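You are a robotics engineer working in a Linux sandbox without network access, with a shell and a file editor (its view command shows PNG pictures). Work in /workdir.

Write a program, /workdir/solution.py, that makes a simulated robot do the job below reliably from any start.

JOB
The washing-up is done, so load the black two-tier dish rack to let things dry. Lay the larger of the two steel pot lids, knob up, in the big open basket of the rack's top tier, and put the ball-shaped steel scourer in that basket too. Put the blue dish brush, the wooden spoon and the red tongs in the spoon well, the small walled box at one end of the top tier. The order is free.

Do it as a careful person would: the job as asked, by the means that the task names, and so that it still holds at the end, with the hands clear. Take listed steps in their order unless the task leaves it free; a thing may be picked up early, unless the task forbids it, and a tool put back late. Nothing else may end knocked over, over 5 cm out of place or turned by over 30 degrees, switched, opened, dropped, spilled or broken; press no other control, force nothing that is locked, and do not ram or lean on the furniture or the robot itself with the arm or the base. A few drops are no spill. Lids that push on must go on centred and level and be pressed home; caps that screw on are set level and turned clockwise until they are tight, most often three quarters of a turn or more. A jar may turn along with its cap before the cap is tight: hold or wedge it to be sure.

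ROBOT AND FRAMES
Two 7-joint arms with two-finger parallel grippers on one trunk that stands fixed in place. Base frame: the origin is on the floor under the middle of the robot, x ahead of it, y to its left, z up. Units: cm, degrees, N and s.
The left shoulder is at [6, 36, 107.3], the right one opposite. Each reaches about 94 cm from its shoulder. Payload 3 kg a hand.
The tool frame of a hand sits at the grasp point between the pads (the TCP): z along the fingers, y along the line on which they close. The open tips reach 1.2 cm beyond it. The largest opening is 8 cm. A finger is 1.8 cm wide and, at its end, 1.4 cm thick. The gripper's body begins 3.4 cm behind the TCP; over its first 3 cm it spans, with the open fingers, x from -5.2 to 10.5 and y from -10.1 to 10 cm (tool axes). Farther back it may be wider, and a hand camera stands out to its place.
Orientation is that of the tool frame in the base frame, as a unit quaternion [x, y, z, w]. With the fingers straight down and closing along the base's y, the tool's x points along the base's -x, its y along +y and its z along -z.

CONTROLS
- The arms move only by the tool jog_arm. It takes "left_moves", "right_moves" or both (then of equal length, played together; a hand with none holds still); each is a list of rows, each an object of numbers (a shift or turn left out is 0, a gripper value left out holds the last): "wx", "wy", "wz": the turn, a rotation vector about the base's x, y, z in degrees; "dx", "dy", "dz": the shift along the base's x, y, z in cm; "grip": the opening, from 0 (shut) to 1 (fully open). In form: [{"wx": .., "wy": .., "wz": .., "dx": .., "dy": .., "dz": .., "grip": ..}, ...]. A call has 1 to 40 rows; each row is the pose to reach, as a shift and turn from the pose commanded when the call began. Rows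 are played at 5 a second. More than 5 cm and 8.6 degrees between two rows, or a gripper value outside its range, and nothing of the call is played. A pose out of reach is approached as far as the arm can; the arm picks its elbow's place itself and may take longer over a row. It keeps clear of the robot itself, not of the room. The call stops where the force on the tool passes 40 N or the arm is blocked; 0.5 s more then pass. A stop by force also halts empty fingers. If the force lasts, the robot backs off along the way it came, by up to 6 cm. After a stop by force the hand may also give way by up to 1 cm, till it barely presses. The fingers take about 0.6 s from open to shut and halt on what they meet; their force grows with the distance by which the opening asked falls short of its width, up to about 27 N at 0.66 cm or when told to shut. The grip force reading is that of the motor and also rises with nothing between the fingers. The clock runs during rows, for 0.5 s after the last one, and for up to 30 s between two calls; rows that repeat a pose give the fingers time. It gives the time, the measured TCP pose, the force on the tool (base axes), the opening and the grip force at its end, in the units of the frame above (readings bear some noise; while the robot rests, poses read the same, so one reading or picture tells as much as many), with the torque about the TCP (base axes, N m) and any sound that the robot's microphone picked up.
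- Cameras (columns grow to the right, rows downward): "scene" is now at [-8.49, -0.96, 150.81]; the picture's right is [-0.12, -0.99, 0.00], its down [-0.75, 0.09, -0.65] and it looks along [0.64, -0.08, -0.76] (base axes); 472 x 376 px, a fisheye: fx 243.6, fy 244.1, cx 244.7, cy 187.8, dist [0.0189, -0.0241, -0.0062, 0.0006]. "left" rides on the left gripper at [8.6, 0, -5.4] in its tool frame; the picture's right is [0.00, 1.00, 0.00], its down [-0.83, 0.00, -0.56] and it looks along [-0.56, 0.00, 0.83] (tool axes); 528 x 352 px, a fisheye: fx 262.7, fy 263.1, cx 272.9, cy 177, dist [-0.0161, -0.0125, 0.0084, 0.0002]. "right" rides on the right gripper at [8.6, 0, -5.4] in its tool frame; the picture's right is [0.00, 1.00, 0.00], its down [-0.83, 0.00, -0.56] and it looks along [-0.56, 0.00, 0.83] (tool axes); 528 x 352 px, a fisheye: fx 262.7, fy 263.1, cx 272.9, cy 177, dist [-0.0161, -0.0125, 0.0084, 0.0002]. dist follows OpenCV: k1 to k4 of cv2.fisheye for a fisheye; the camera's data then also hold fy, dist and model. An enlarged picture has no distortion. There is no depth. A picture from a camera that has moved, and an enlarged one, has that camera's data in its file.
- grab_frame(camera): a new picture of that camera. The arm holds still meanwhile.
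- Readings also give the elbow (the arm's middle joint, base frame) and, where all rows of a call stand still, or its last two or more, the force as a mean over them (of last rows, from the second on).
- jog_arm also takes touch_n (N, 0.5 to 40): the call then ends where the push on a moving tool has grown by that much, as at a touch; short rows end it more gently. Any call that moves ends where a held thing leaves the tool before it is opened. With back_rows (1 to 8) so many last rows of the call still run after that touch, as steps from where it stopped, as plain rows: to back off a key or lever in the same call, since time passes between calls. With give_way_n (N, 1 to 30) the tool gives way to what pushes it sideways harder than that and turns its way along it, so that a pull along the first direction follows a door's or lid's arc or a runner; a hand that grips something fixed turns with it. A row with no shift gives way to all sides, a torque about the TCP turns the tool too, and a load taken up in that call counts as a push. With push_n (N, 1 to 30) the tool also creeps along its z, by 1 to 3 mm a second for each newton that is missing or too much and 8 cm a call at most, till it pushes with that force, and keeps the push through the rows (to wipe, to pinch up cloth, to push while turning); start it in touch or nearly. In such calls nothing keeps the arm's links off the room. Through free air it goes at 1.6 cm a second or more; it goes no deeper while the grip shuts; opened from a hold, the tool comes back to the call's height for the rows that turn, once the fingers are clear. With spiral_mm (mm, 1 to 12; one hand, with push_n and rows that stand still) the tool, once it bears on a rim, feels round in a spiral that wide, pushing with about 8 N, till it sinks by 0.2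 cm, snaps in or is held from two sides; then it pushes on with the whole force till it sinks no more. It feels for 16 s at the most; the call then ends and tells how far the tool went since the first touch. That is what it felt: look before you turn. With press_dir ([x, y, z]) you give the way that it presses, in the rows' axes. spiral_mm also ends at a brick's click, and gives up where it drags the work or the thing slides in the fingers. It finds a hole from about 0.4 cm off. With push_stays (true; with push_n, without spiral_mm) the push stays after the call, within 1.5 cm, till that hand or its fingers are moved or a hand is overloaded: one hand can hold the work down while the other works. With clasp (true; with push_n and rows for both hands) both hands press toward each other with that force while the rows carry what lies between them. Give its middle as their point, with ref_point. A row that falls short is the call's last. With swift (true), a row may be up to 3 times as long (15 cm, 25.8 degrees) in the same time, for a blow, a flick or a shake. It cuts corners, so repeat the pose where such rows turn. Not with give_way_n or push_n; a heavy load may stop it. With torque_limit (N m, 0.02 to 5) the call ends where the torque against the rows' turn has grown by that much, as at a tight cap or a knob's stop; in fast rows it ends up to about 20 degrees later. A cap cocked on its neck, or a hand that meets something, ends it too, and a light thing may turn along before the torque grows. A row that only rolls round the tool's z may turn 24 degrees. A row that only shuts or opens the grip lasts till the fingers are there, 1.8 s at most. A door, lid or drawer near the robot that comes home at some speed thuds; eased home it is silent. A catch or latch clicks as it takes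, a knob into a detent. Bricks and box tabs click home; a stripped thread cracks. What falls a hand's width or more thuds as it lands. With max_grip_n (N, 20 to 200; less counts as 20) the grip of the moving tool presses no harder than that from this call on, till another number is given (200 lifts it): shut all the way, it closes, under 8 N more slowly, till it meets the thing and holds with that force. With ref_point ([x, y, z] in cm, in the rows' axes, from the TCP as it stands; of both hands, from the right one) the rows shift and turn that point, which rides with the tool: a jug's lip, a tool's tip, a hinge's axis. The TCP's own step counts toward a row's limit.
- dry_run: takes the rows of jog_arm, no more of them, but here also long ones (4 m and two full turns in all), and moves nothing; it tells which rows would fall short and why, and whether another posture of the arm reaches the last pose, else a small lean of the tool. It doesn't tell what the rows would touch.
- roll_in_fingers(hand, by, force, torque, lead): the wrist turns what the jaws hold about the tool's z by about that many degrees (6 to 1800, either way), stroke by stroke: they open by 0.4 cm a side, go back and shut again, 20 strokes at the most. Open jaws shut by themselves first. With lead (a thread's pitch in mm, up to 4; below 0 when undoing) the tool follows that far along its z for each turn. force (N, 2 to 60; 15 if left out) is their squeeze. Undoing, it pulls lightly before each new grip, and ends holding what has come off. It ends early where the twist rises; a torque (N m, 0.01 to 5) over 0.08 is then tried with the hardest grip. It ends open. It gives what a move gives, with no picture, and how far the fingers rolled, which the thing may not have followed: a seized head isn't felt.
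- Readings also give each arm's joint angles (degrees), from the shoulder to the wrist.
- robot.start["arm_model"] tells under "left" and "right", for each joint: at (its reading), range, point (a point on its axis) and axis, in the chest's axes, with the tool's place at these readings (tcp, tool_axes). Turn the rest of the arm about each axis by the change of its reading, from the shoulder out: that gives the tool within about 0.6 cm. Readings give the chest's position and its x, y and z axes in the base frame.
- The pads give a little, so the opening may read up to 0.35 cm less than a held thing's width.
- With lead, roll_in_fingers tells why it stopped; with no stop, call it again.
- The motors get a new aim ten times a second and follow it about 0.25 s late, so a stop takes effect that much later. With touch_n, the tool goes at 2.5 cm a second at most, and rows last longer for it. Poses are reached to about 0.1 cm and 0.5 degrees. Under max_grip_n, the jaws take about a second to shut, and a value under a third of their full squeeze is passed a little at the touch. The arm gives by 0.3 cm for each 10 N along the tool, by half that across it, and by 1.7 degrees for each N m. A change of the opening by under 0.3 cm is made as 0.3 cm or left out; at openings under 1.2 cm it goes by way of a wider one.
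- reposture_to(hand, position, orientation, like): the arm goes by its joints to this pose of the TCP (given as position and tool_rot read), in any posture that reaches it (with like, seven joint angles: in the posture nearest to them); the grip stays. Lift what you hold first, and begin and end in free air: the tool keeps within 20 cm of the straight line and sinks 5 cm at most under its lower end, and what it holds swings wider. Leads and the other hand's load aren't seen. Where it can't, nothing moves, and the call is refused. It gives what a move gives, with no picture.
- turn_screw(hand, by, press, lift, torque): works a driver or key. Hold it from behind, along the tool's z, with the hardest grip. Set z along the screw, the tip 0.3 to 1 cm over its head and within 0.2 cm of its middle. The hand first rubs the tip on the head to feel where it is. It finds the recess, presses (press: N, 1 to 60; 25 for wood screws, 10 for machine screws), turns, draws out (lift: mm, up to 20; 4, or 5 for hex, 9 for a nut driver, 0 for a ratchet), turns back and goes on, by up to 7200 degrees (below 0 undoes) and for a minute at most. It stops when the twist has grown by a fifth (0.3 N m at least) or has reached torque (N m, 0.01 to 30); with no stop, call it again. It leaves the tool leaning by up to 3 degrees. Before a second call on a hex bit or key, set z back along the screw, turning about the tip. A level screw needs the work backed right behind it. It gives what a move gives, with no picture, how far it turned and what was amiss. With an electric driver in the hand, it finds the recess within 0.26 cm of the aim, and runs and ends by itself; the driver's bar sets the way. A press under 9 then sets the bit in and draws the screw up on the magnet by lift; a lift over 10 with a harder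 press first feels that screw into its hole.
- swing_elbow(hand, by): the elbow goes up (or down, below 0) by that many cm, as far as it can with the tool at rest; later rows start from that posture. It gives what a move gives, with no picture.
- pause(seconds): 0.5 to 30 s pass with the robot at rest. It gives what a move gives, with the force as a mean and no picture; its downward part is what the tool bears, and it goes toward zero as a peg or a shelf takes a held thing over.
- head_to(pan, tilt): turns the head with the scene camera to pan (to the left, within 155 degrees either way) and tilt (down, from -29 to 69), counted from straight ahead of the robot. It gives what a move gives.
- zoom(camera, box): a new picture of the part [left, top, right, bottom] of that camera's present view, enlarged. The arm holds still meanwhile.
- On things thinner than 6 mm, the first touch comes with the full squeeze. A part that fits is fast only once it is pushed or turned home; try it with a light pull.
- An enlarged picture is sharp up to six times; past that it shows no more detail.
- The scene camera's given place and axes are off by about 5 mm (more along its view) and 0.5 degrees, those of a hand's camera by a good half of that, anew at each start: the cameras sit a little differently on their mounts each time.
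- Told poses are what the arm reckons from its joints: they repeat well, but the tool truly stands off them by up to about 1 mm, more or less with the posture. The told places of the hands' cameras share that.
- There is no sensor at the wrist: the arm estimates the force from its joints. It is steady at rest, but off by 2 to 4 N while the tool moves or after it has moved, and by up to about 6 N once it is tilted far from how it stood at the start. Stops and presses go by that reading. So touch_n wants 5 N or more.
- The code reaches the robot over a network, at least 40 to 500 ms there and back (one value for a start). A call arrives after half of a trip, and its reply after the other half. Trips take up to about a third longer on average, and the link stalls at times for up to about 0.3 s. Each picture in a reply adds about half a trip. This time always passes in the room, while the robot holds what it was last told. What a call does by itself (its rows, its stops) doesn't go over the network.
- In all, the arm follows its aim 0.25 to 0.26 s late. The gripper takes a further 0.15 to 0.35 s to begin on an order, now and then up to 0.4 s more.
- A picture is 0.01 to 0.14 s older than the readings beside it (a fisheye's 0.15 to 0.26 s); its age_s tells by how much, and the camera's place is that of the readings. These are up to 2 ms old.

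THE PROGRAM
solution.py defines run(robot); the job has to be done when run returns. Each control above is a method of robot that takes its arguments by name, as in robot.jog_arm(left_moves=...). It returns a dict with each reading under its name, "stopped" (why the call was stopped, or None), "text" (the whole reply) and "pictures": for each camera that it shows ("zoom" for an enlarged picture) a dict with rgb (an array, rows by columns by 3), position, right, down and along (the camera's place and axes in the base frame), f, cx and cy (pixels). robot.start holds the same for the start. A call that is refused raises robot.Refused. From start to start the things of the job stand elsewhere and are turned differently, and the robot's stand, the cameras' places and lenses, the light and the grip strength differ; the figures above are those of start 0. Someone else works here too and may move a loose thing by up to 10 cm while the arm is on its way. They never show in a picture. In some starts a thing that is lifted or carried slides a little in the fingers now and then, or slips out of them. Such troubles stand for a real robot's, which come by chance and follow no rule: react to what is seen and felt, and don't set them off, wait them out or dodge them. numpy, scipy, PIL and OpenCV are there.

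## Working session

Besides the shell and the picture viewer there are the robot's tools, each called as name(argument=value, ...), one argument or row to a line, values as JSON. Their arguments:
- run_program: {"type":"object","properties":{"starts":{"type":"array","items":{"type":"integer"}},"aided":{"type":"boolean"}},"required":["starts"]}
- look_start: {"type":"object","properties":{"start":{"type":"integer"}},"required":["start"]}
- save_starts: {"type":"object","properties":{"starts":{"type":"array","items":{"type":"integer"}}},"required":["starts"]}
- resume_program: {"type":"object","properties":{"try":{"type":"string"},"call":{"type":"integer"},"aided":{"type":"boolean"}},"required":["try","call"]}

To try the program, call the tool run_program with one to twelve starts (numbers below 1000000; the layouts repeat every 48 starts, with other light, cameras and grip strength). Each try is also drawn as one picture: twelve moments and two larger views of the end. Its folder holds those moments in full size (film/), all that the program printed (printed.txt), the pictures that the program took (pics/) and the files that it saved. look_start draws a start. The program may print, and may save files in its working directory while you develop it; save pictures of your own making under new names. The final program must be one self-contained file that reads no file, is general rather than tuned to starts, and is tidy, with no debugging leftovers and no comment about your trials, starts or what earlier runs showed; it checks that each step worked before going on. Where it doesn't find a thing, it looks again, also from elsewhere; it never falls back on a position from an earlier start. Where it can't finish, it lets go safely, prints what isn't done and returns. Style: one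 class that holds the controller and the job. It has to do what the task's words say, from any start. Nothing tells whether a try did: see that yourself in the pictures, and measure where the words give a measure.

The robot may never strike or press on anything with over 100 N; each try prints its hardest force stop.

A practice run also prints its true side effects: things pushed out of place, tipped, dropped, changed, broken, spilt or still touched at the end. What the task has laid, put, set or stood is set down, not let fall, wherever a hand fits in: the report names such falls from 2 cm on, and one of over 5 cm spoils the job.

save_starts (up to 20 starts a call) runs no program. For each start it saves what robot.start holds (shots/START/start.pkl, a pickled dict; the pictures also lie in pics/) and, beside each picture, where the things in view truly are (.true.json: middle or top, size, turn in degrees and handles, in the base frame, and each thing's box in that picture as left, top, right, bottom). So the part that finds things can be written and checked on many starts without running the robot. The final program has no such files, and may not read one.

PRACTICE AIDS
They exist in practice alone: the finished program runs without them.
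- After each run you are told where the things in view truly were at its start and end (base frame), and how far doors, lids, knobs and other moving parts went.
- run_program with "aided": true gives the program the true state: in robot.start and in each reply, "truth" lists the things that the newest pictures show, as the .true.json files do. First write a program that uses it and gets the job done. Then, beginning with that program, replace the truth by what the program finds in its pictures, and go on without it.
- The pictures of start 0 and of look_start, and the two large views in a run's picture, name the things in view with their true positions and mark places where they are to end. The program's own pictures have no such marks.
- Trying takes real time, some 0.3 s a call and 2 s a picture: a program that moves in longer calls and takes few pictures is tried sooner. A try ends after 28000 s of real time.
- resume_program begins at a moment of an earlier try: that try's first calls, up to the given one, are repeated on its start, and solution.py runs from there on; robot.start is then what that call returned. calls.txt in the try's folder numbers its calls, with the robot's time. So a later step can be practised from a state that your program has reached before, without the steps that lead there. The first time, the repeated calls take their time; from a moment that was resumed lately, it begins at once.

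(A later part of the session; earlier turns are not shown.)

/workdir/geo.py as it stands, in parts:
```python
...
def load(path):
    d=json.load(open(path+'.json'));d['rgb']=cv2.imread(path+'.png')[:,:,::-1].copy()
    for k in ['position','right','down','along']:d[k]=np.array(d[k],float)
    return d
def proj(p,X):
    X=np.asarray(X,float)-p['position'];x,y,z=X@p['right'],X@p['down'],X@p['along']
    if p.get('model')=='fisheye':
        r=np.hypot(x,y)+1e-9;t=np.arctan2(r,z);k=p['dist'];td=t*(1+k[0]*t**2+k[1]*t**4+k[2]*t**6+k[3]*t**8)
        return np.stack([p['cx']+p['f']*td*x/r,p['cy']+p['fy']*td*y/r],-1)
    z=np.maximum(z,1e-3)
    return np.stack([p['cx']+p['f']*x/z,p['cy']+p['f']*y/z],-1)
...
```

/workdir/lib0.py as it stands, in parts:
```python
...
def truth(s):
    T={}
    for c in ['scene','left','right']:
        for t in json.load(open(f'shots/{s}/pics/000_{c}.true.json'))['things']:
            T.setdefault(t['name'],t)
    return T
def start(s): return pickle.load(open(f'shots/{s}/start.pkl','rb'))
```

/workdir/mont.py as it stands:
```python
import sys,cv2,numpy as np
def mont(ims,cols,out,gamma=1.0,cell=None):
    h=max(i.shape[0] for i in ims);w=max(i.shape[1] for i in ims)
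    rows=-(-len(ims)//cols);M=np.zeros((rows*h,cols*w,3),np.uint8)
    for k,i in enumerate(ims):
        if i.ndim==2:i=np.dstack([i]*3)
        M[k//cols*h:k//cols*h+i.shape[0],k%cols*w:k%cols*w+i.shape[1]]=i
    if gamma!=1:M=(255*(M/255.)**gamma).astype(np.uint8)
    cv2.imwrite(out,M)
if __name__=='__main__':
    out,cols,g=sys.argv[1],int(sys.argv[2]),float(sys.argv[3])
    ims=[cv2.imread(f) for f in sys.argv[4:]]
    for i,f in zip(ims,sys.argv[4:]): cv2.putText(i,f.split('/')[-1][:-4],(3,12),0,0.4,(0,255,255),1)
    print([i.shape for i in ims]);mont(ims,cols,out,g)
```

View /workdir/a.png

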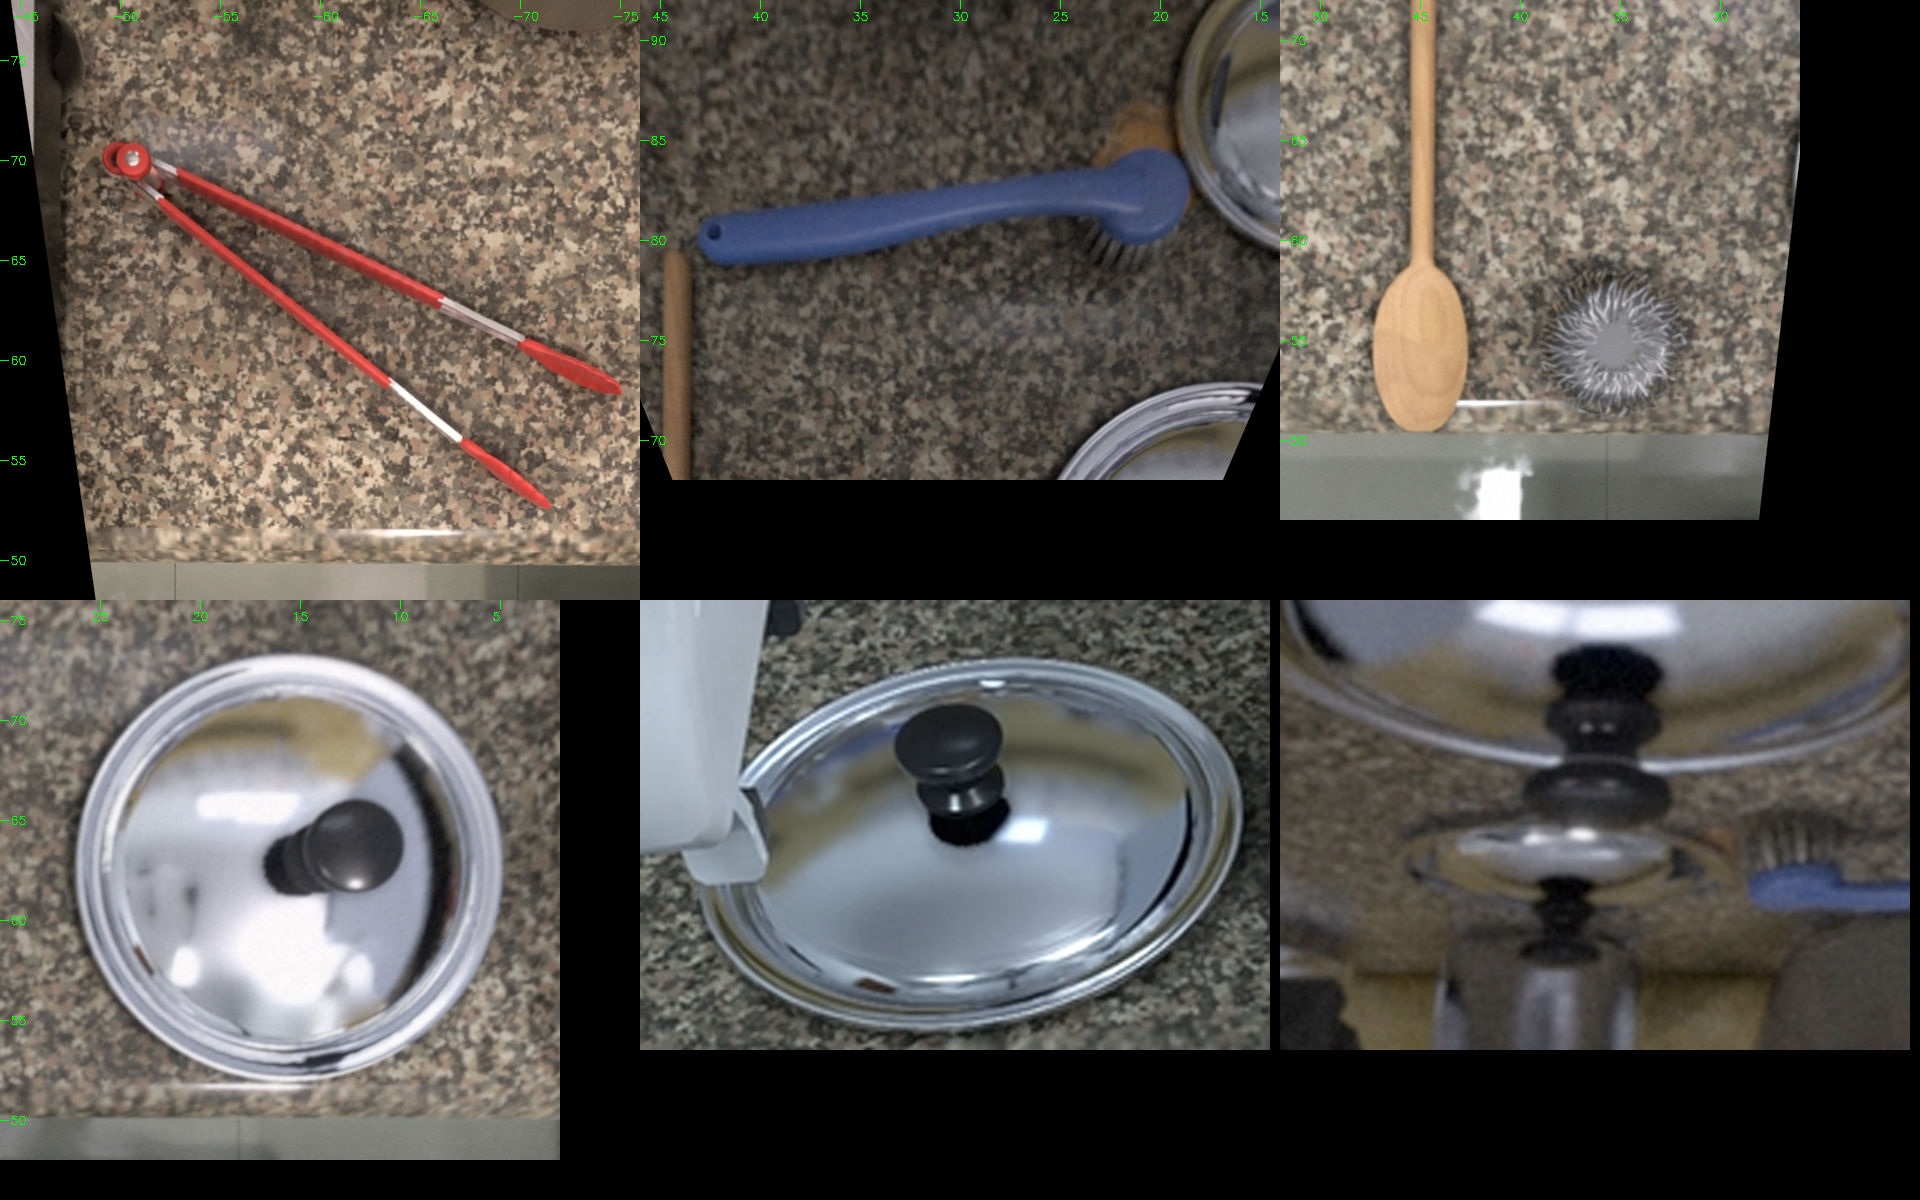

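```bash
cd /workdir; mkdir -p src; cat > src/k.py <<'E'
import numpy as np, pickle, cv2
from scipy.spatial.transform import Rotation

UP = np.array([0.0, 0.0, 1.0])
FINGERS_DOWN = np.diag([-1.0, 1.0, -1.0])
MIRROR = np.array([1.0, -1.0, 1.0])
LINKS = [(0, 0, 0), (0, 0, -90), (0, 31.6, 90), (8.25, 0, 90), (-8.25, 38.4, -90), (0, 0, 90), (8.8, 0, 90)]
JOINT_SIGN = np.array([1, 1, 1, -1, 1, -1, 1.0])
JOINT_ZERO = np.array([0, 0, 0, 0, 0, 180, 0.0])
LOW = np.array([-164, -99, -164, 6, -164, -33, -209.0])
HIGH = np.array([164, 99, 164, 174, 164, 179, 119.0])
SHOULDER = np.array([6, -36, 107.3])

def unit(v):
    v = np.asarray(v, float)
    return v / np.maximum(np.linalg.norm(v, axis=-1, keepdims=True), 1e-9)

def turn(axis, degrees):
    return Rotation.from_rotvec(unit(axis) * degrees, degrees=True).as_matrix()

def heading(degrees):
    return np.array([np.cos(np.radians(degrees)), np.sin(np.radians(degrees)), 0.0])

def pose(position, rotation):
    T = np.eye(4)
    T[:3, :3], T[:3, 3] = rotation, position
    return T

def axes(x, z):
    z = unit(z); y = unit(np.cross(z, x))
    return np.column_stack([np.cross(y, z), y, z])

def mirrored(side, T):
    m = np.array([1, -1 if side == 'left' else 1, 1, 1.0])
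    return T * m * m[:, None]

def frames(side, q):
    q = np.radians(np.atleast_2d(q) * JOINT_SIGN + JOINT_ZERO)
    T = np.tile(pose(SHOULDER, np.eye(3)), (len(q), 1, 1))
    out = []
    for (a, d, twist), angle in zip(LINKS, q.T):
        ca, sa, c, s = np.cos(np.radians(twist)), np.sin(np.radians(twist)), np.cos(angle), np.sin(angle)
        step = np.tile([[0, 0, 0, a], [0, 0, -sa, -d * sa], [0, 0, ca, d * ca], [0, 0, 0, 1.0]], (len(q), 1, 1))
        step[:, :3, 0] = np.column_stack([c, s * ca, s * sa])
        step[:, :3, 1] = np.column_stack([-s, c * ca, c * sa])
        T = T @ step
        out.append(T)
    out.append(T @ pose([0, 0, 20.7], np.diag([-1.0, -1, 1])))
    return mirrored(side, np.stack(out, 1))

def solve(side, goals, seeds, rounds=40):
    q = np.array(np.atleast_2d(seeds), float)
    goals = np.broadcast_to(goals, (len(q), 4, 4))
    sign = JOINT_SIGN * (-1 if side == 'left' else 1)
    for _ in range(rounds):
        F = frames(side, q)
        tool = F[:, 7]
        twist = Rotation.from_matrix(goals[:, :3, :3] @ tool[:, :3, :3].transpose(0, 2, 1)).as_rotvec()
        error = np.hstack([(goals[:, :3, 3] - tool[:, :3, 3]) / 30, twist])
        size = np.linalg.norm(error, axis=1)
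        if size.max() < 1e-3:
            break
        axis = F[:, :7, :3, 2] * sign[:, None]
        J = np.concatenate([np.cross(axis, tool[:, None, :3, 3] - F[:, :7, :3, 3]) / 30, axis], 2)
        error *= np.minimum(1, 0.5 / (size + 1e-9))[:, None]
        step = J @ np.linalg.solve(J.transpose(0, 2, 1) @ J + 0.002 * np.eye(6), error[..., None])
        q = np.clip(q + np.degrees(step[..., 0]), LOW + 3, HIGH - 3)
    return q, size < 4e-3

def line(a, b, n):
    return np.linspace(a, b, n).tolist()

BODY = {
    3: line([0, 0, -5, 6.3], [0, 0, 5, 6.3], 3),
    4: line([0, 0, -32, 6], [0, 0, -21, 6], 3) + line([0, 4, -17, 5], [0, 8.8, -5, 4.4], 4)
       + line([0, 8.3, 0, 5.2], [0, -1, 0, 5.4], 3),
    6: line([0, 0, -4, 4.9], [0, 0, 8, 4.7], 4) + [[4.6, 4.6, 8.3, 2.8]],
    7: line([-1, -9.1, -4.4, 1.1], [-1, 9.1, -4.4, 1.1], 10) + line([1, -9.1, -4.4, 1.1], [1, 9.1, -4.4, 1.1], 10)
       + line([0, -7.6, -7.6, 3.1], [0, 7.6, -7.6, 3.1], 6) + line([-3.6, -5, -8, 1.8], [-3.6, 5, -8, 1.8], 4)
       + [[8.6, 0, -5.4, 2.2], [7, 0, -9, 1.5]],
}

def spheres(side, q):
    F = frames(side, q)
    flip = MIRROR if side == 'left' else 1
    centres = [(np.array(s)[:, :3] * flip) @ F[:, i, :3, :3].transpose(0, 2, 1) + F[:, i, None, :3, 3] for i, s in BODY.items()]
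    return np.concatenate(centres, 1), np.concatenate([np.array(s)[:, 3] for s in BODY.values()])

class Bot:
    def __init__(self, robot):
        self.robot = robot; self.now = robot.start; self.truth = {}; self.log = []
        self.note(robot.start)
    def note(self, r):
        t = r.get('truth')
        if t:
            for x in (t['things'] if isinstance(t, dict) else t): self.truth[x['name']] = x
        if 'left_position' in r: self.now = r
        return r
    def tool(self, h):
        return pose(self.now[h + '_position'], Rotation.from_quat(self.now[h + '_tool_rot']).as_matrix())
    def q(self, h): return np.array(self.now[h + '_joint angles'])
    def say(self, tag, h):
        r = self.now
        extra = [l for l in r['text'].split('\n') if not l.startswith(('left_', 'right_', 'chest', 'head', 'time_s')) and 'joints allow' not in l]
        print('%5.1f' % r['time_s'], tag, h, r[h + '_position'], 'F', r[h + '_contact_force'], 'w', r[h + '_gripper_width'], r[h + '_finger_force'], 'q', r[h + '_joint angles'], r['stopped'], extra)
    def jog(self, h, T, speed=15, grip=None, **kw):
        T0 = self.tool(h); d = T[:3, 3] - T0[:3, 3]; w = Rotation.from_matrix(T[:3, :3] @ T0[:3, :3].T).as_rotvec(degrees=True)
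        n = min(40, int(max(np.linalg.norm(d) / speed * 5, np.linalg.norm(w) / 7)) + 1)
        rows = [dict(zip(['dx', 'dy', 'dz', 'wx', 'wy', 'wz'], map(float, np.r_[d, w] * k / n))) for k in range(1, n + 1)]
        if grip is not None:
            for x in rows: x['grip'] = grip / 8
        self.note(self.robot.jog_arm(**{h + '_moves': rows}, **kw)); self.say('jog', h)
    def shift(self, h, d, **kw):
        T = self.tool(h); T[:3, 3] += d; self.jog(h, T, **kw)
    def grip(self, h, w, **kw):
        self.note(self.robot.jog_arm(**{h + '_moves': [{'grip': w / 8}] * 2}, **kw)); self.say('grip', h)
    def rep(self, h, q):
        T = frames(h, q)[0, 7]
        self.note(self.robot.reposture_to(hand=h, position=T[:3, 3].tolist(), orientation=Rotation.from_matrix(T[:3, :3]).as_quat().tolist(), like=[float(x) for x in q]))
        print('   asked', np.round(q, 1)); self.say('rep', h)
    def best(self, h, T, near=None):
        rng = np.random.default_rng(0)
        seeds = np.array([0, 10, 0, 90, 0, 90, -40]) + rng.uniform(-1, 1, (60, 7)) * [60, 30, 60, 40, 70, 60, 160]
        q, ok = solve(h, T, seeds)
        q = q[ok]; assert len(q), 'unreachable'
        margin = np.minimum(q - LOW, HIGH - q)
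        cost = (np.maximum(0, 25 - margin) ** 2).sum(1) / 100 + (q[:, 2] / 60) ** 2 + (q[:, 4] / 90) ** 2 + (((q - self.q(h)) / 150) ** 2).sum(1)
        return q[cost.argmin()]
    def go(self, h, T): self.rep(h, self.best(h, T))
    def zoom(self, c, box):
        r = self.note(self.robot.zoom(camera=c, box=[int(v) for v in box])); self.log.append((c, r['pictures']['zoom'], {k: v for k, v in self.now.items() if k != 'pictures'})); return r['pictures']['zoom']
    def grab(self, c):
        r = self.note(self.robot.grab_frame(camera=c)); return r['pictures'][c]
    def save(self): pickle.dump(self.log, open('log.pkl', 'wb'))
def down(yaw): return turn(UP, yaw) @ FINGERS_DOWN
E
cat > src/e1.py <<'E'
def run(robot):
    b = Bot(robot)
    print(type(robot.start['truth']), robot.start['truth'])
    b.go('left', pose([35, 40, 135], down(0)))
    b.go('right', pose([45, -20, 125], down(0)))
    cam = lambda p, z, x: pose(p, axes(x, z) @ turn([0, 1, 0], 34))
    b.go('left', cam([45, 18, 132], [0, -1, 0], [0, 0, 1]))
    b.zoom('left', [130, 30, 410, 310])
    b.zoom('left', [200, 100, 340, 240])
    b.go('right', pose([45, -20, 125], down(90)))
    b.zoom('left', [130, 30, 410, 310])
    b.go('right', pose([45, -20, 125], down(-90)))
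    b.zoom('left', [130, 30, 410, 310])
    b.go('left', cam([35, 30, 132], [0, -1, 0], [0, 0, 1]))
    b.zoom('scene', [230, 0, 430, 200])
    b.go('right', pose([55, -20, 125], down(0)))
    b.zoom('scene', [230, 0, 430, 200])
    b.go('right', pose([45, -5, 130], axes([0, 0, 1], [0, 1, 0])))
    b.zoom('left', [130, 30, 410, 310])
    b.zoom('scene', [180, 0, 430, 200])
    b.grip('right', 0)
    b.zoom('scene', [200, 40, 300, 140])
    b.save()
E
cat src/k.py src/e1.py > solution.py
```

```text
(no output)
```

run_program(
  starts=[0],
  aided=true,
)

```text
start 0: the program crashed; ended at 4 s after 3 calls; force stops 0; side effects: none; picture: runs/006_start0/film.png
truly, at the start (base frame, cm): large steel lid middle [62.4, 15.5, 88.9], turned 104.0 degrees; dish rack top basket top [64.4, -31.5, 103.6], turned -180.0 degrees; steel scourer middle [54.5, 35.5, 87.7], turned -125.0 degrees; dish brush middle [81.0, 31.0, 88.0], turned -88.0 degrees; dish rack spoon well top [59.0, -9.8, 103.6], turned -180.0 degrees; wooden spoon middle [65.0, 45.0, 86.8], turned 180.0 degrees; tongs middle [63.8, -62.4, 87.5], turned -122.0 degrees; dish rack middle [62.5, -24.4, 99.7], turned -180.0 degrees
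truly, at the end (base frame, cm): large steel lid middle [62.4, 15.5, 88.9], turned 104.0 degrees; dish rack top basket top [64.4, -31.5, 103.6], turned -180.0 degrees; steel scourer middle [54.5, 35.5, 87.7], turned -125.0 degrees; dish brush middle [81.0, 31.0, 88.0], turned -88.0 degrees; wooden spoon middle [65.0, 45.0, 86.8], turned 180.0 degrees; tongs middle [63.8, -62.4, 87.5], turned -122.0 degrees; dish rack middle [62.5, -24.4, 99.7], turned -180.0 degrees
.5, 91.0]]}, {'name': 'dish rack top basket', 'top': [64.4, -31.5, 103.6], 'size': [22.0, 28.0], 'yaw': -180.0}, {'name': 'steel scourer', 'centre': [54.5, 35.5, 87.7], 'size': [7.4, 7.4, 3.5], 'yaw': -125.0, 'tilt': 0, 'foot_top_z': [86.0, 89.5]}, {'name': 'dish brush', 'centre': [81.0, 31.0, 88.0], 'size': [25.0, 5.0, 3.9], 'yaw': -88.0, 'tilt': 0, 'foot_top_z': [86.0, 89.9], 'handles': [[80.7, 37.5, 87.3]]}, {'name': 'dish rack spoon well', 'top': [59.0, -9.8, 103.6], 'size': [11.0, 13.0], 'yaw': -180.0}, {'name': 'wooden spoon', 'centre': [65.0, 45.0, 86.8], 'size': [29.9, 4.8, 1.6], 'yaw': 180.0, 'tilt': 0, 'foot_top_z': [86.0, 87.6], 'handles': [[70.9, 45.0, 86.6]]}, {'name': 'tongs', 'centre': [63.8, -62.4, 87.5], 'size': [26.9, 4.5, 3.0], 'yaw': -122.0, 'tilt': 0, 'foot_top_z': [86.0, 89.0], 'handles': [[64.2, -59.0, 87.5]]}, {'name': 'dish rack', 'centre': [62.5, -24.4, 99.7], 'size': [29.7, 46.9, 27.4], 'yaw': -180.0, 'tilt': 0, 'foot_top_z': [86.0, 113.4]}]
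   asked [ -0.8 -40.1  -3.7 113.3  -2.5 106.7  -4.4]
  1.8 rep left [34.98, 40.01, 135.01] F [-1.2, 0.5, 0.7] w 8.0 0.1 q [-1.0, -40.2, -3.7, 113.4, -2.4, 106.6, -4.5] None []
   asked [ 19.1 -24.2   2.5 117.2   1.   87.   21.3]
  3.5 rep right [44.97, -19.97, 124.99] F [0.4, -0.2, 0.0] w 8.0 0.0 q [18.5, -24.2, 3.0, 117.2, 1.2, 87.0, 21.2] None []
Traceback (most recent call last):
  File "solution.py", line 142, in run
    b.go('left', cam([45, 18, 132], [0, -1, 0], [0, 0, 1]))
    ~~~~^^^^^^^^^^^^^^^^^^^^^^^^^^^^^^^^^^^^^^^^^^^^^^^^^^^
  File "solution.py", line 129, in go
    def go(self, h, T): self.rep(h, self.best(h, T))
                        ~~~~~~~~^^^^^^^^^^^^^^^^^^^^
  File "solution.py", line 119, in rep
    self.note(self.robot.reposture_to(hand=h, position=T[:3, 3].tolist(), orientation=Rotation.from_matrix(T[:3, :3]).as_quat().tolist(), like=[float(x) for x in q]))
              ~~~~~~~~~~~~~~~~~~~~~~~^^^^^^^^^^^^^^^^^^^^^^^^^^^^^^^^^^^^^^^^^^^^^^^^^^^^^^^^^^^^^^^^^^^^^^^^^^^^^^^^^^^^^^^^^^^^^^^^^^^^^^^^^^^^^^^^^^^^^^^^^^^^^^^^
Refused: it found no way there; nothing moved
```

```bash
cd /workdir; python3 - <<'E'
s=open('src/k.py').read()
s=s.replace("""    def go(self, h, T): self.rep(h, self.best(h, T))""","""    def go(self, h, T):
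        q = self.best(h, T); q0 = self.q(h)
        try: self.rep(h, q)
        except self.robot.Refused as e:
            print('REFUSED', e, q0, q.round(1))
            for k in (1, 2, 3, 4): self.rep(h, q0 + (q - q0) * k / 4)""")
open('src/k.py','w').write(s)
s=open('src/e1.py').read()
s=s.replace("[45, 18, 132], [0, -1, 0], [0, 0, 1]","[45, 20, 135], [0, -1, 0], [0, 0, -1]").replace("[35, 30, 132], [0, -1, 0], [0, 0, 1]","[40, 35, 135], [0, -1, 0], [0, 0, -1]").replace("    print(type(robot.start['truth']), robot.start['truth'])\n","")
open('src/e1.py','w').write(s)
E
cat src/k.py src/e1.py > solution.py
```

```text
(no output)
```

run_program(
  starts=[0],
  aided=true,
)

```text
start 0: the program ran to its end; ended at 27 s after 18 calls; force stops 0; side effects: none; picture: runs/007_start0/film.png
truly, at the start (base frame, cm): large steel lid middle [62.4, 15.5, 88.9], turned 104.0 degrees; dish rack top basket top [64.4, -31.5, 103.6], turned -180.0 degrees; steel scourer middle [54.5, 35.5, 87.7], turned -125.0 degrees; dish brush middle [81.0, 31.0, 88.0], turned -88.0 degrees; dish rack spoon well top [59.0, -9.8, 103.6], turned -180.0 degrees; wooden spoon middle [65.0, 45.0, 86.8], turned 180.0 degrees; tongs middle [63.8, -62.4, 87.5], turned -122.0 degrees; dish rack middle [62.5, -24.4, 99.7], turned -180.0 degrees
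truly, at the end (base frame, cm): large steel lid middle [62.4, 15.5, 88.9], turned 104.0 degrees; dish rack top basket top [64.4, -31.5, 103.6], turned -180.0 degrees; steel scourer middle [54.5, 35.5, 87.7], turned -125.0 degrees; dish brush middle [81.0, 31.0, 88.0], turned -88.0 degrees; wooden spoon middle [65.0, 45.0, 86.8], turned 180.0 degrees; tongs middle [63.8, -62.4, 87.5], turned -122.0 degrees; dish rack middle [62.5, -24.4, 99.7], turned -180.0 degrees
   asked [ -0.8 -40.1  -3.7 113.3  -2.5 106.7  -4.4]
  1.7 rep left [34.97, 40.03, 135.02] F [-1.5, 0.7, 0.7] w 8.0 0.1 q [-0.9, -40.0, -3.7, 113.2, -2.4, 106.9, -4.4] None []
   asked [ 19.1 -24.2   2.5 117.2   1.   87.   21.3]
  3.5 rep right [44.98, -19.96, 125.04] F [0.4, -0.4, -0.4] w 8.0 0.1 q [18.7, -24.2, 2.9, 117.2, 1.2, 87.1, 21.3] None []
   asked [ 18.6 -30.8 -14.  120.8  48.8  84.  -87. ]
  6.4 rep left [45.03, 19.98, 135.01] F [0.0, 0.1, 1.4] w 8.0 0.0 q [19.5, -30.8, -14.6, 120.7, 48.4, 83.9, -86.9] None []
   asked [ 27.7 -24.3  -4.2 117.2  -1.7  87.  -66. ]
 10.2 rep right [44.99, -20.0, 125.01] F [0.3, -0.8, -1.0] w 8.0 0.1 q [28.0, -24.2, -4.5, 117.2, -1.9, 87.1, -65.9] None []
   asked [-25.7 -31.7  35.3 116.5  17.7  90.2  95.5]
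 15.4 rep right [44.95, -20.02, 124.98] F [1.2, -0.4, -0.4] w 8.0 0.0 q [-26.2, -32.0, 35.6, 116.7, 17.9, 90.2, 95.0] None []
   asked [ -3.9 -32.1 -17.3 118.9  45.9 106.8 -99.2]
 17.4 rep left [40.01, 34.96, 135.02] F [0.8, -2.0, 1.0] w 8.0 0.0 q [-5.3, -32.0, -16.4, 119.0, 46.4, 107.1, -99.3] None []
   asked [  6.9  -7.9  10.2 101.1   1.4  86.6  17. ]
 20.6 rep right [55.02, -19.97, 125.0] F [-0.8, -1.3, 0.4] w 8.0 0.0 q [4.9, -7.9, 12.2, 101.1, 1.5, 86.6, 16.9] None []
   asked [ 27.1 -26.   -6.9 136.6  94.9  69.5  67.7]
 24.2 rep right [44.97, -4.97, 130.04] F [-1.6, -1.6, -2.3] w 8.0 0.1 q [26.6, -26.0, -6.5, 136.6, 94.9, 69.6, 67.8] None []
 27.0 grip right [44.97, -4.97, 130.01] F [-1.8, -1.5, -2.4] w 0.0 21.1 q [26.6, -25.9, -6.5, 136.6, 94.9, 69.7, 67.8] None []
```

```bash
cd /workdir; cat > t3.py <<'E'
import sys;sys.path.insert(0,'src')
from k import *
from geo import proj
from mont import mont
log=pickle.load(open('runs/007_start0/log.pkl','rb'))
ims=[]
for c,p,s in log:
  im=cv2.resize(p['rgb'][:,:,::-1],None,fx=1.2,fy=1.2)
  C,R=spheres('right',s['right_joint angles'])
  m=np.zeros(im.shape[:2],np.uint8)
  for c,rad in zip(C[0],R):
        d=unit(c-p['position']);u=unit(np.cross(d,[0,0,1]));v=np.cross(d,u);t=np.linspace(0,6.3,30)[:,None]
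        if d@p['along']>0.2: cv2.fillPoly(m,[(proj(p,c+rad*(u*np.cos(t)+v*np.sin(t)))*1.2).astype(np.int32)],255)
  cv2.drawContours(im,cv2.findContours(m,cv2.RETR_LIST,1)[0],-1,(0,0,255))
  ims.append(im)
mont(ims,3,'a.png')
E
python3 t3.py
```

```text
(no output)
```

View /workdir/a.png

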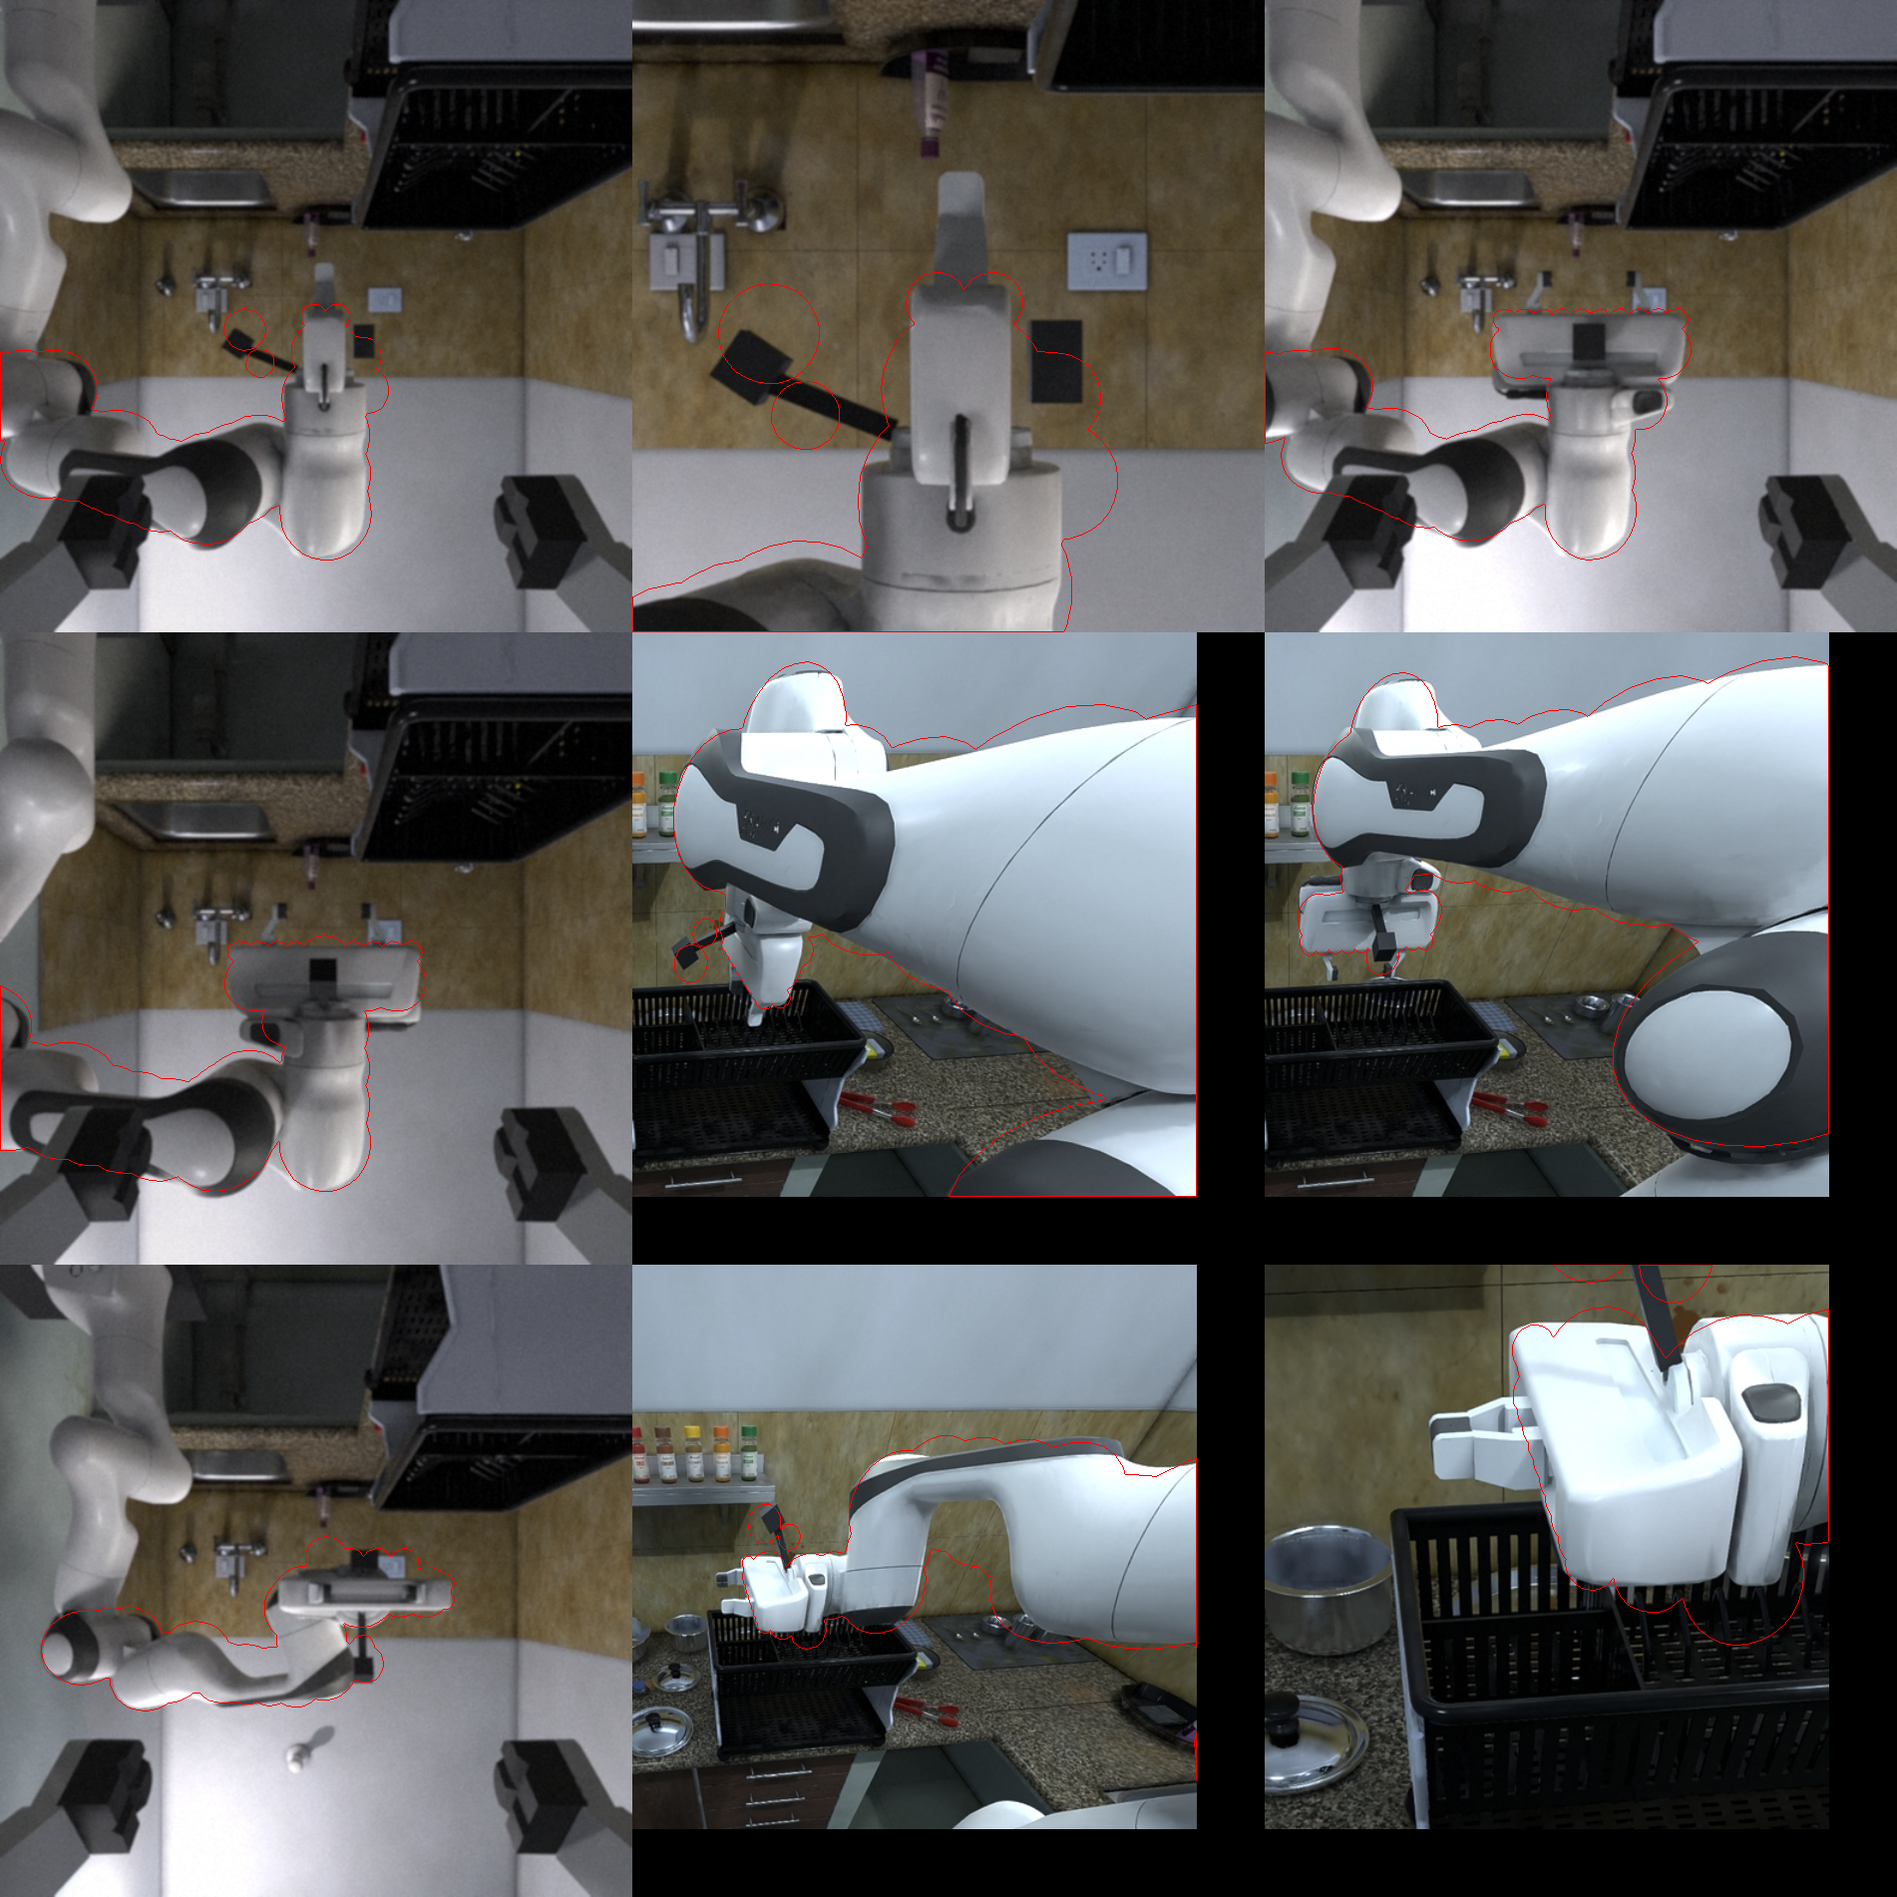

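```bash
cd /workdir; python3 - <<'E'
s=open('src/k.py').read()
a=s.index("    7: line([-1, -9.1");b=s.index("def spheres")
s=s[:a]+"""    7: [s for z in (-5.4, -8, -10.5) for s in line([0, -8.2, z, 2.3], [0, 8.2, z, 2.3], 8)]
       + [[x, y, -4.2, 0.8] for x in (-1.2, 1.2) for y in (-9.4, 9.4)]
       + [[-3.7, 0, -5.7, 2.2], [9.2, 0, -6.3, 2.1], [6, 0, -8, 1.2]],
}

"""+s[b:]
s=s.replace("    def save(self)","""    def tr(self, n, cam='scene'):
        self.grab(cam); print('   TRUTH', self.truth[n]); return self.truth[n]
    def save(self)""")
open('src/k.py','w').write(s)
E
cat > src/e2.py <<'E'
def run(robot):
    b = Bot(robot)
    A = np.array
    b.go('left', pose([50, 50, 120], down(0)))
    # lid
    b.go('right', pose([48, 0, 130], down(40)))
    T = pose([62.4, 15.5, 91.0], down(42))
    q, ok = solve('right', T, [75, 50, -50, 50, 0, 80, 0]); print(q, ok)
    H = T.copy(); H[:3, 3] = [54, 14, 122]
    qh, ok = solve('right', H, q); b.rep('right', qh[0])
    H[:3, 3] = [58, 16, 105]; b.jog('right', H, grip=7)
    H[:3, 3] = [62.4, 15.5, 96]; b.jog('right', H)
    b.zoom('right', [130, 30, 410, 310])
    b.jog('right', T, speed=5)
    b.grip('right', 0)
    b.shift('right', [0, 0, 4], speed=5)
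    b.note(robot.pause(seconds=1)); b.say('pause', 'right')
    b.zoom('right', [130, 30, 410, 310])
    b.zoom('scene', [130, 100, 250, 220])
    H[:3, 3] = [57, 17, 100]; b.jog('right', H)
    H[:3, 3] = [55, 13, 122]; b.jog('right', H)
    b.jog('right', pose([64.4, -28.5, 122], down(0)))
    b.tr('large steel lid')
    b.shift('right', [0, 0, -8])
    b.shift('right', [0, 0, -7], speed=1.5, touch_n=6)
    b.tr('large steel lid')
    b.grip('right', 6)
    b.shift('right', [0, 0, 15])
    b.tr('large steel lid', 'right')
    b.zoom('right', [130, 30, 410, 310])
    b.go('right', pose([45, -50, 130], down(0)))
    # spoon
    b.go('left', pose([67, 45, 100], down(180)))
    b.jog('left', pose([67, 45, 87.35], down(180)), grip=4, speed=8)
    b.grip('left', 0)
    b.shift('left', [0, 0, 15])
    b.tr('wooden spoon')
    b.zoom('left', [100, 0, 450, 350])
    lean = 12
    R = axes([0, np.sin(np.radians(lean)), np.cos(np.radians(lean))], [0, -np.cos(np.radians(lean)), np.sin(np.radians(lean))])
    foot = A([61.3, -6.6, 103.6]); P = foot - R @ [-17, 0, 0.5]
    b.jog('left', pose([58, 22, 124], down(200)))
    b.go('left', pose(P + [0, 15, 14], R))
    b.tr('wooden spoon')
    b.jog('left', pose(P + [0, -1.5, 13], R))
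    b.zoom('left', [100, 0, 450, 350])
    b.jog('left', pose(P + [0, 0, 1.2], R), speed=8)
    b.shift('left', [0, 0, -3], speed=0.8, touch_n=6)
    b.tr('wooden spoon')
    b.zoom('left', [100, 0, 450, 350])
    b.grip('left', 3.5)
    b.tr('wooden spoon')
    b.shift('left', -6 * R[:, 2], speed=6)
    b.tr('wooden spoon')
    b.note(robot.pause(seconds=30))
    b.tr('wooden spoon')
    b.zoom('scene', [205, 40, 325, 160])
    b.save()
E
cat src/k.py src/e2.py > solution.py
```

```text
(no output)
```

run_program(
  starts=[0],
  aided=true,
)

```text
start 0: the program ran to its end; ended at 107 s after 50 calls; force stops 0; side effects: none; picture: runs/008_start0/film.png
truly, at the start (base frame, cm): large steel lid middle [62.4, 15.5, 88.9], turned 104.0 degrees; dish rack top basket top [64.4, -31.5, 103.6], turned -180.0 degrees; steel scourer middle [54.5, 35.5, 87.7], turned -125.0 degrees; dish brush middle [81.0, 31.0, 88.0], turned -88.0 degrees; dish rack spoon well top [59.0, -9.8, 103.6], turned -180.0 degrees; wooden spoon middle [65.0, 45.0, 86.8], turned 180.0 degrees; tongs middle [63.8, -62.4, 87.5], turned -122.0 degrees; dish rack middle [62.5, -24.4, 99.7], turned -180.0 degrees
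truly, at the end (base frame, cm): large steel lid middle [64.4, -28.5, 111.2], turned 62.0 degrees; dish rack top basket top [64.3, -31.5, 103.6], turned -180.0 degrees; steel scourer middle [54.5, 35.5, 87.7], turned -125.0 degrees; dish brush middle [81.0, 31.0, 88.0], turned -88.0 degrees; wooden spoon middle [61.6, -4.6, 112.7], turned -95.0 degrees; tongs middle [63.8, -62.4, 87.5], turned -122.0 degrees; dish rack middle [62.5, -24.4, 99.7], turned -180.0 degrees; small steel lid middle [88.0, 10.0, 88.7], turned 180.0 degrees
truly, parts that move: kitchen scale tare button slides from 0 (shut) to 2 (open) mm: -0 at the start, -0 to -0 on the way, -0 at the end; top drawer slides from 0 (shut) to 515 (open) mm: -0 at the start, -0 to -0 on the way, -0 at the end; kettle switch turns from 0 (shut) to 14 (open) degrees: 0 at the start, 0 to 0 on the way, 0 at the end; kettle lid turns from 0 (shut) to 82 (open) degrees: -0 at the start, -0 to -0 on the way, -0 at the end
87.1 -92.4]
 55.5 rep left [56.1, 16.47, 122.46] F [0.1, 1.9, -1.5] w 1.05 27.3 q [-8.0, -3.0, 19.2, 101.1, 27.0, 87.3, -92.6] None []
   asked [ -3.2  -1.9  11.8 104.3  52.   88.5 -38.6]
 57.7 rep left [55.89, 11.97, 124.5] F [1.2, 0.8, -0.1] w 1.05 27.3 q [-8.9, -1.7, 17.5, 104.0, 51.9, 88.9, -38.6] None []
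   asked [ -1.2  -0.8   7.2 107.5  77.2  89.9  15.2]
 59.9 rep left [57.7, 10.37, 128.94] F [1.1, -0.8, -0.5] w 1.05 26.6 q [-9.8, -0.8, 15.6, 107.4, 77.2, 90.2, 14.8] None []
   asked [  0.7   0.2   2.6 110.7 102.4  91.3  68.9]
 62.1 rep left [61.31, 12.43, 134.11] F [1.3, 0.2, 0.0] w 1.05 26.8 q [-10.4, 0.2, 13.7, 110.7, 102.3, 91.3, 68.8] None []
   TRUTH {'name': 'wooden spoon', 'centre': [61.3, 11.5, 132.2], 'size': [29.9, 4.8, 1.6], 'yaw': -90.0, 'tilt': 102, 'foot_top_z': [117.4, 147.0], 'handles': [[61.3, 12.6, 138.1]]}
 64.5 jog left [61.27, -4.08, 133.18] F [1.1, 1.4, -0.7] w 1.05 26.9 q [0.8, 7.7, 22.8, 102.5, 107.3, 71.8, 64.4] None []
 67.3 jog left [61.32, -2.6, 121.25] F [-0.1, 0.2, 0.5] w 1.05 27.1 q [-0.3, 13.0, 21.8, 111.1, 108.1, 77.1, 51.9] None []
 70.1 jog left [61.31, -2.62, 120.1] F [1.2, 0.7, 2.6] w 1.05 27.5 q [-0.2, 13.9, 21.7, 111.5, 108.1, 77.4, 50.6] stopped in row 10 (left hand): the force on the tool changed by as much as was asked; the commanded pose now lies on the row's line, as far along as the tool got ["stopped in row 10 (left hand): the force on the tool changed by as much as was asked; the commanded pose now lies on the row's line, as far along as the tool got"]
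   TRUTH {'name': 'wooden spoon', 'centre': [61.3, -3.5, 118.2], 'size': [29.9, 4.8, 1.6], 'yaw': -91.0, 'tilt': 102, 'foot_top_z': [103.5, 133.0], 'handles': [[61.3, -2.4, 124.1]]}
 72.4 grip left [61.3, -2.61, 120.1] F [0.9, 1.0, 1.8] w 3.47 0.1 q [-0.2, 13.9, 21.7, 111.5, 108.1, 77.5, 50.6] None []
   TRUTH {'name': 'wooden spoon', 'centre': [61.8, -2.9, 116.7], 'size': [29.9, 4.8, 1.6], 'yaw': -96.0, 'tilt': 119, 'foot_top_z': [103.2, 130.2], 'handles': [[62.1, -0.1, 122.0]]}
 74.8 jog left [61.3, 3.27, 118.85] F [0.0, -1.0, 0.3] w 3.47 0.0 q [-4.4, 11.8, 18.9, 115.9, 105.2, 84.0, 50.3] None []
   TRUTH {'name': 'wooden spoon', 'centre': [61.6, -4.6, 112.7], 'size': [29.9, 4.8, 1.6], 'yaw': -95.0, 'tilt': 144, 'foot_top_z': [103.0, 122.3], 'handles': [[62.0, 0.1, 116.3]]}
   TRUTH {'name': 'wooden spoon', 'centre': [61.6, -4.6, 112.7], 'size': [29.9, 4.8, 1.6], 'yaw': -95.0, 'tilt': 144, 'foot_top_z': [103.0, 122.3], 'handles': [[62.0, 0.1, 116.3]]}
```

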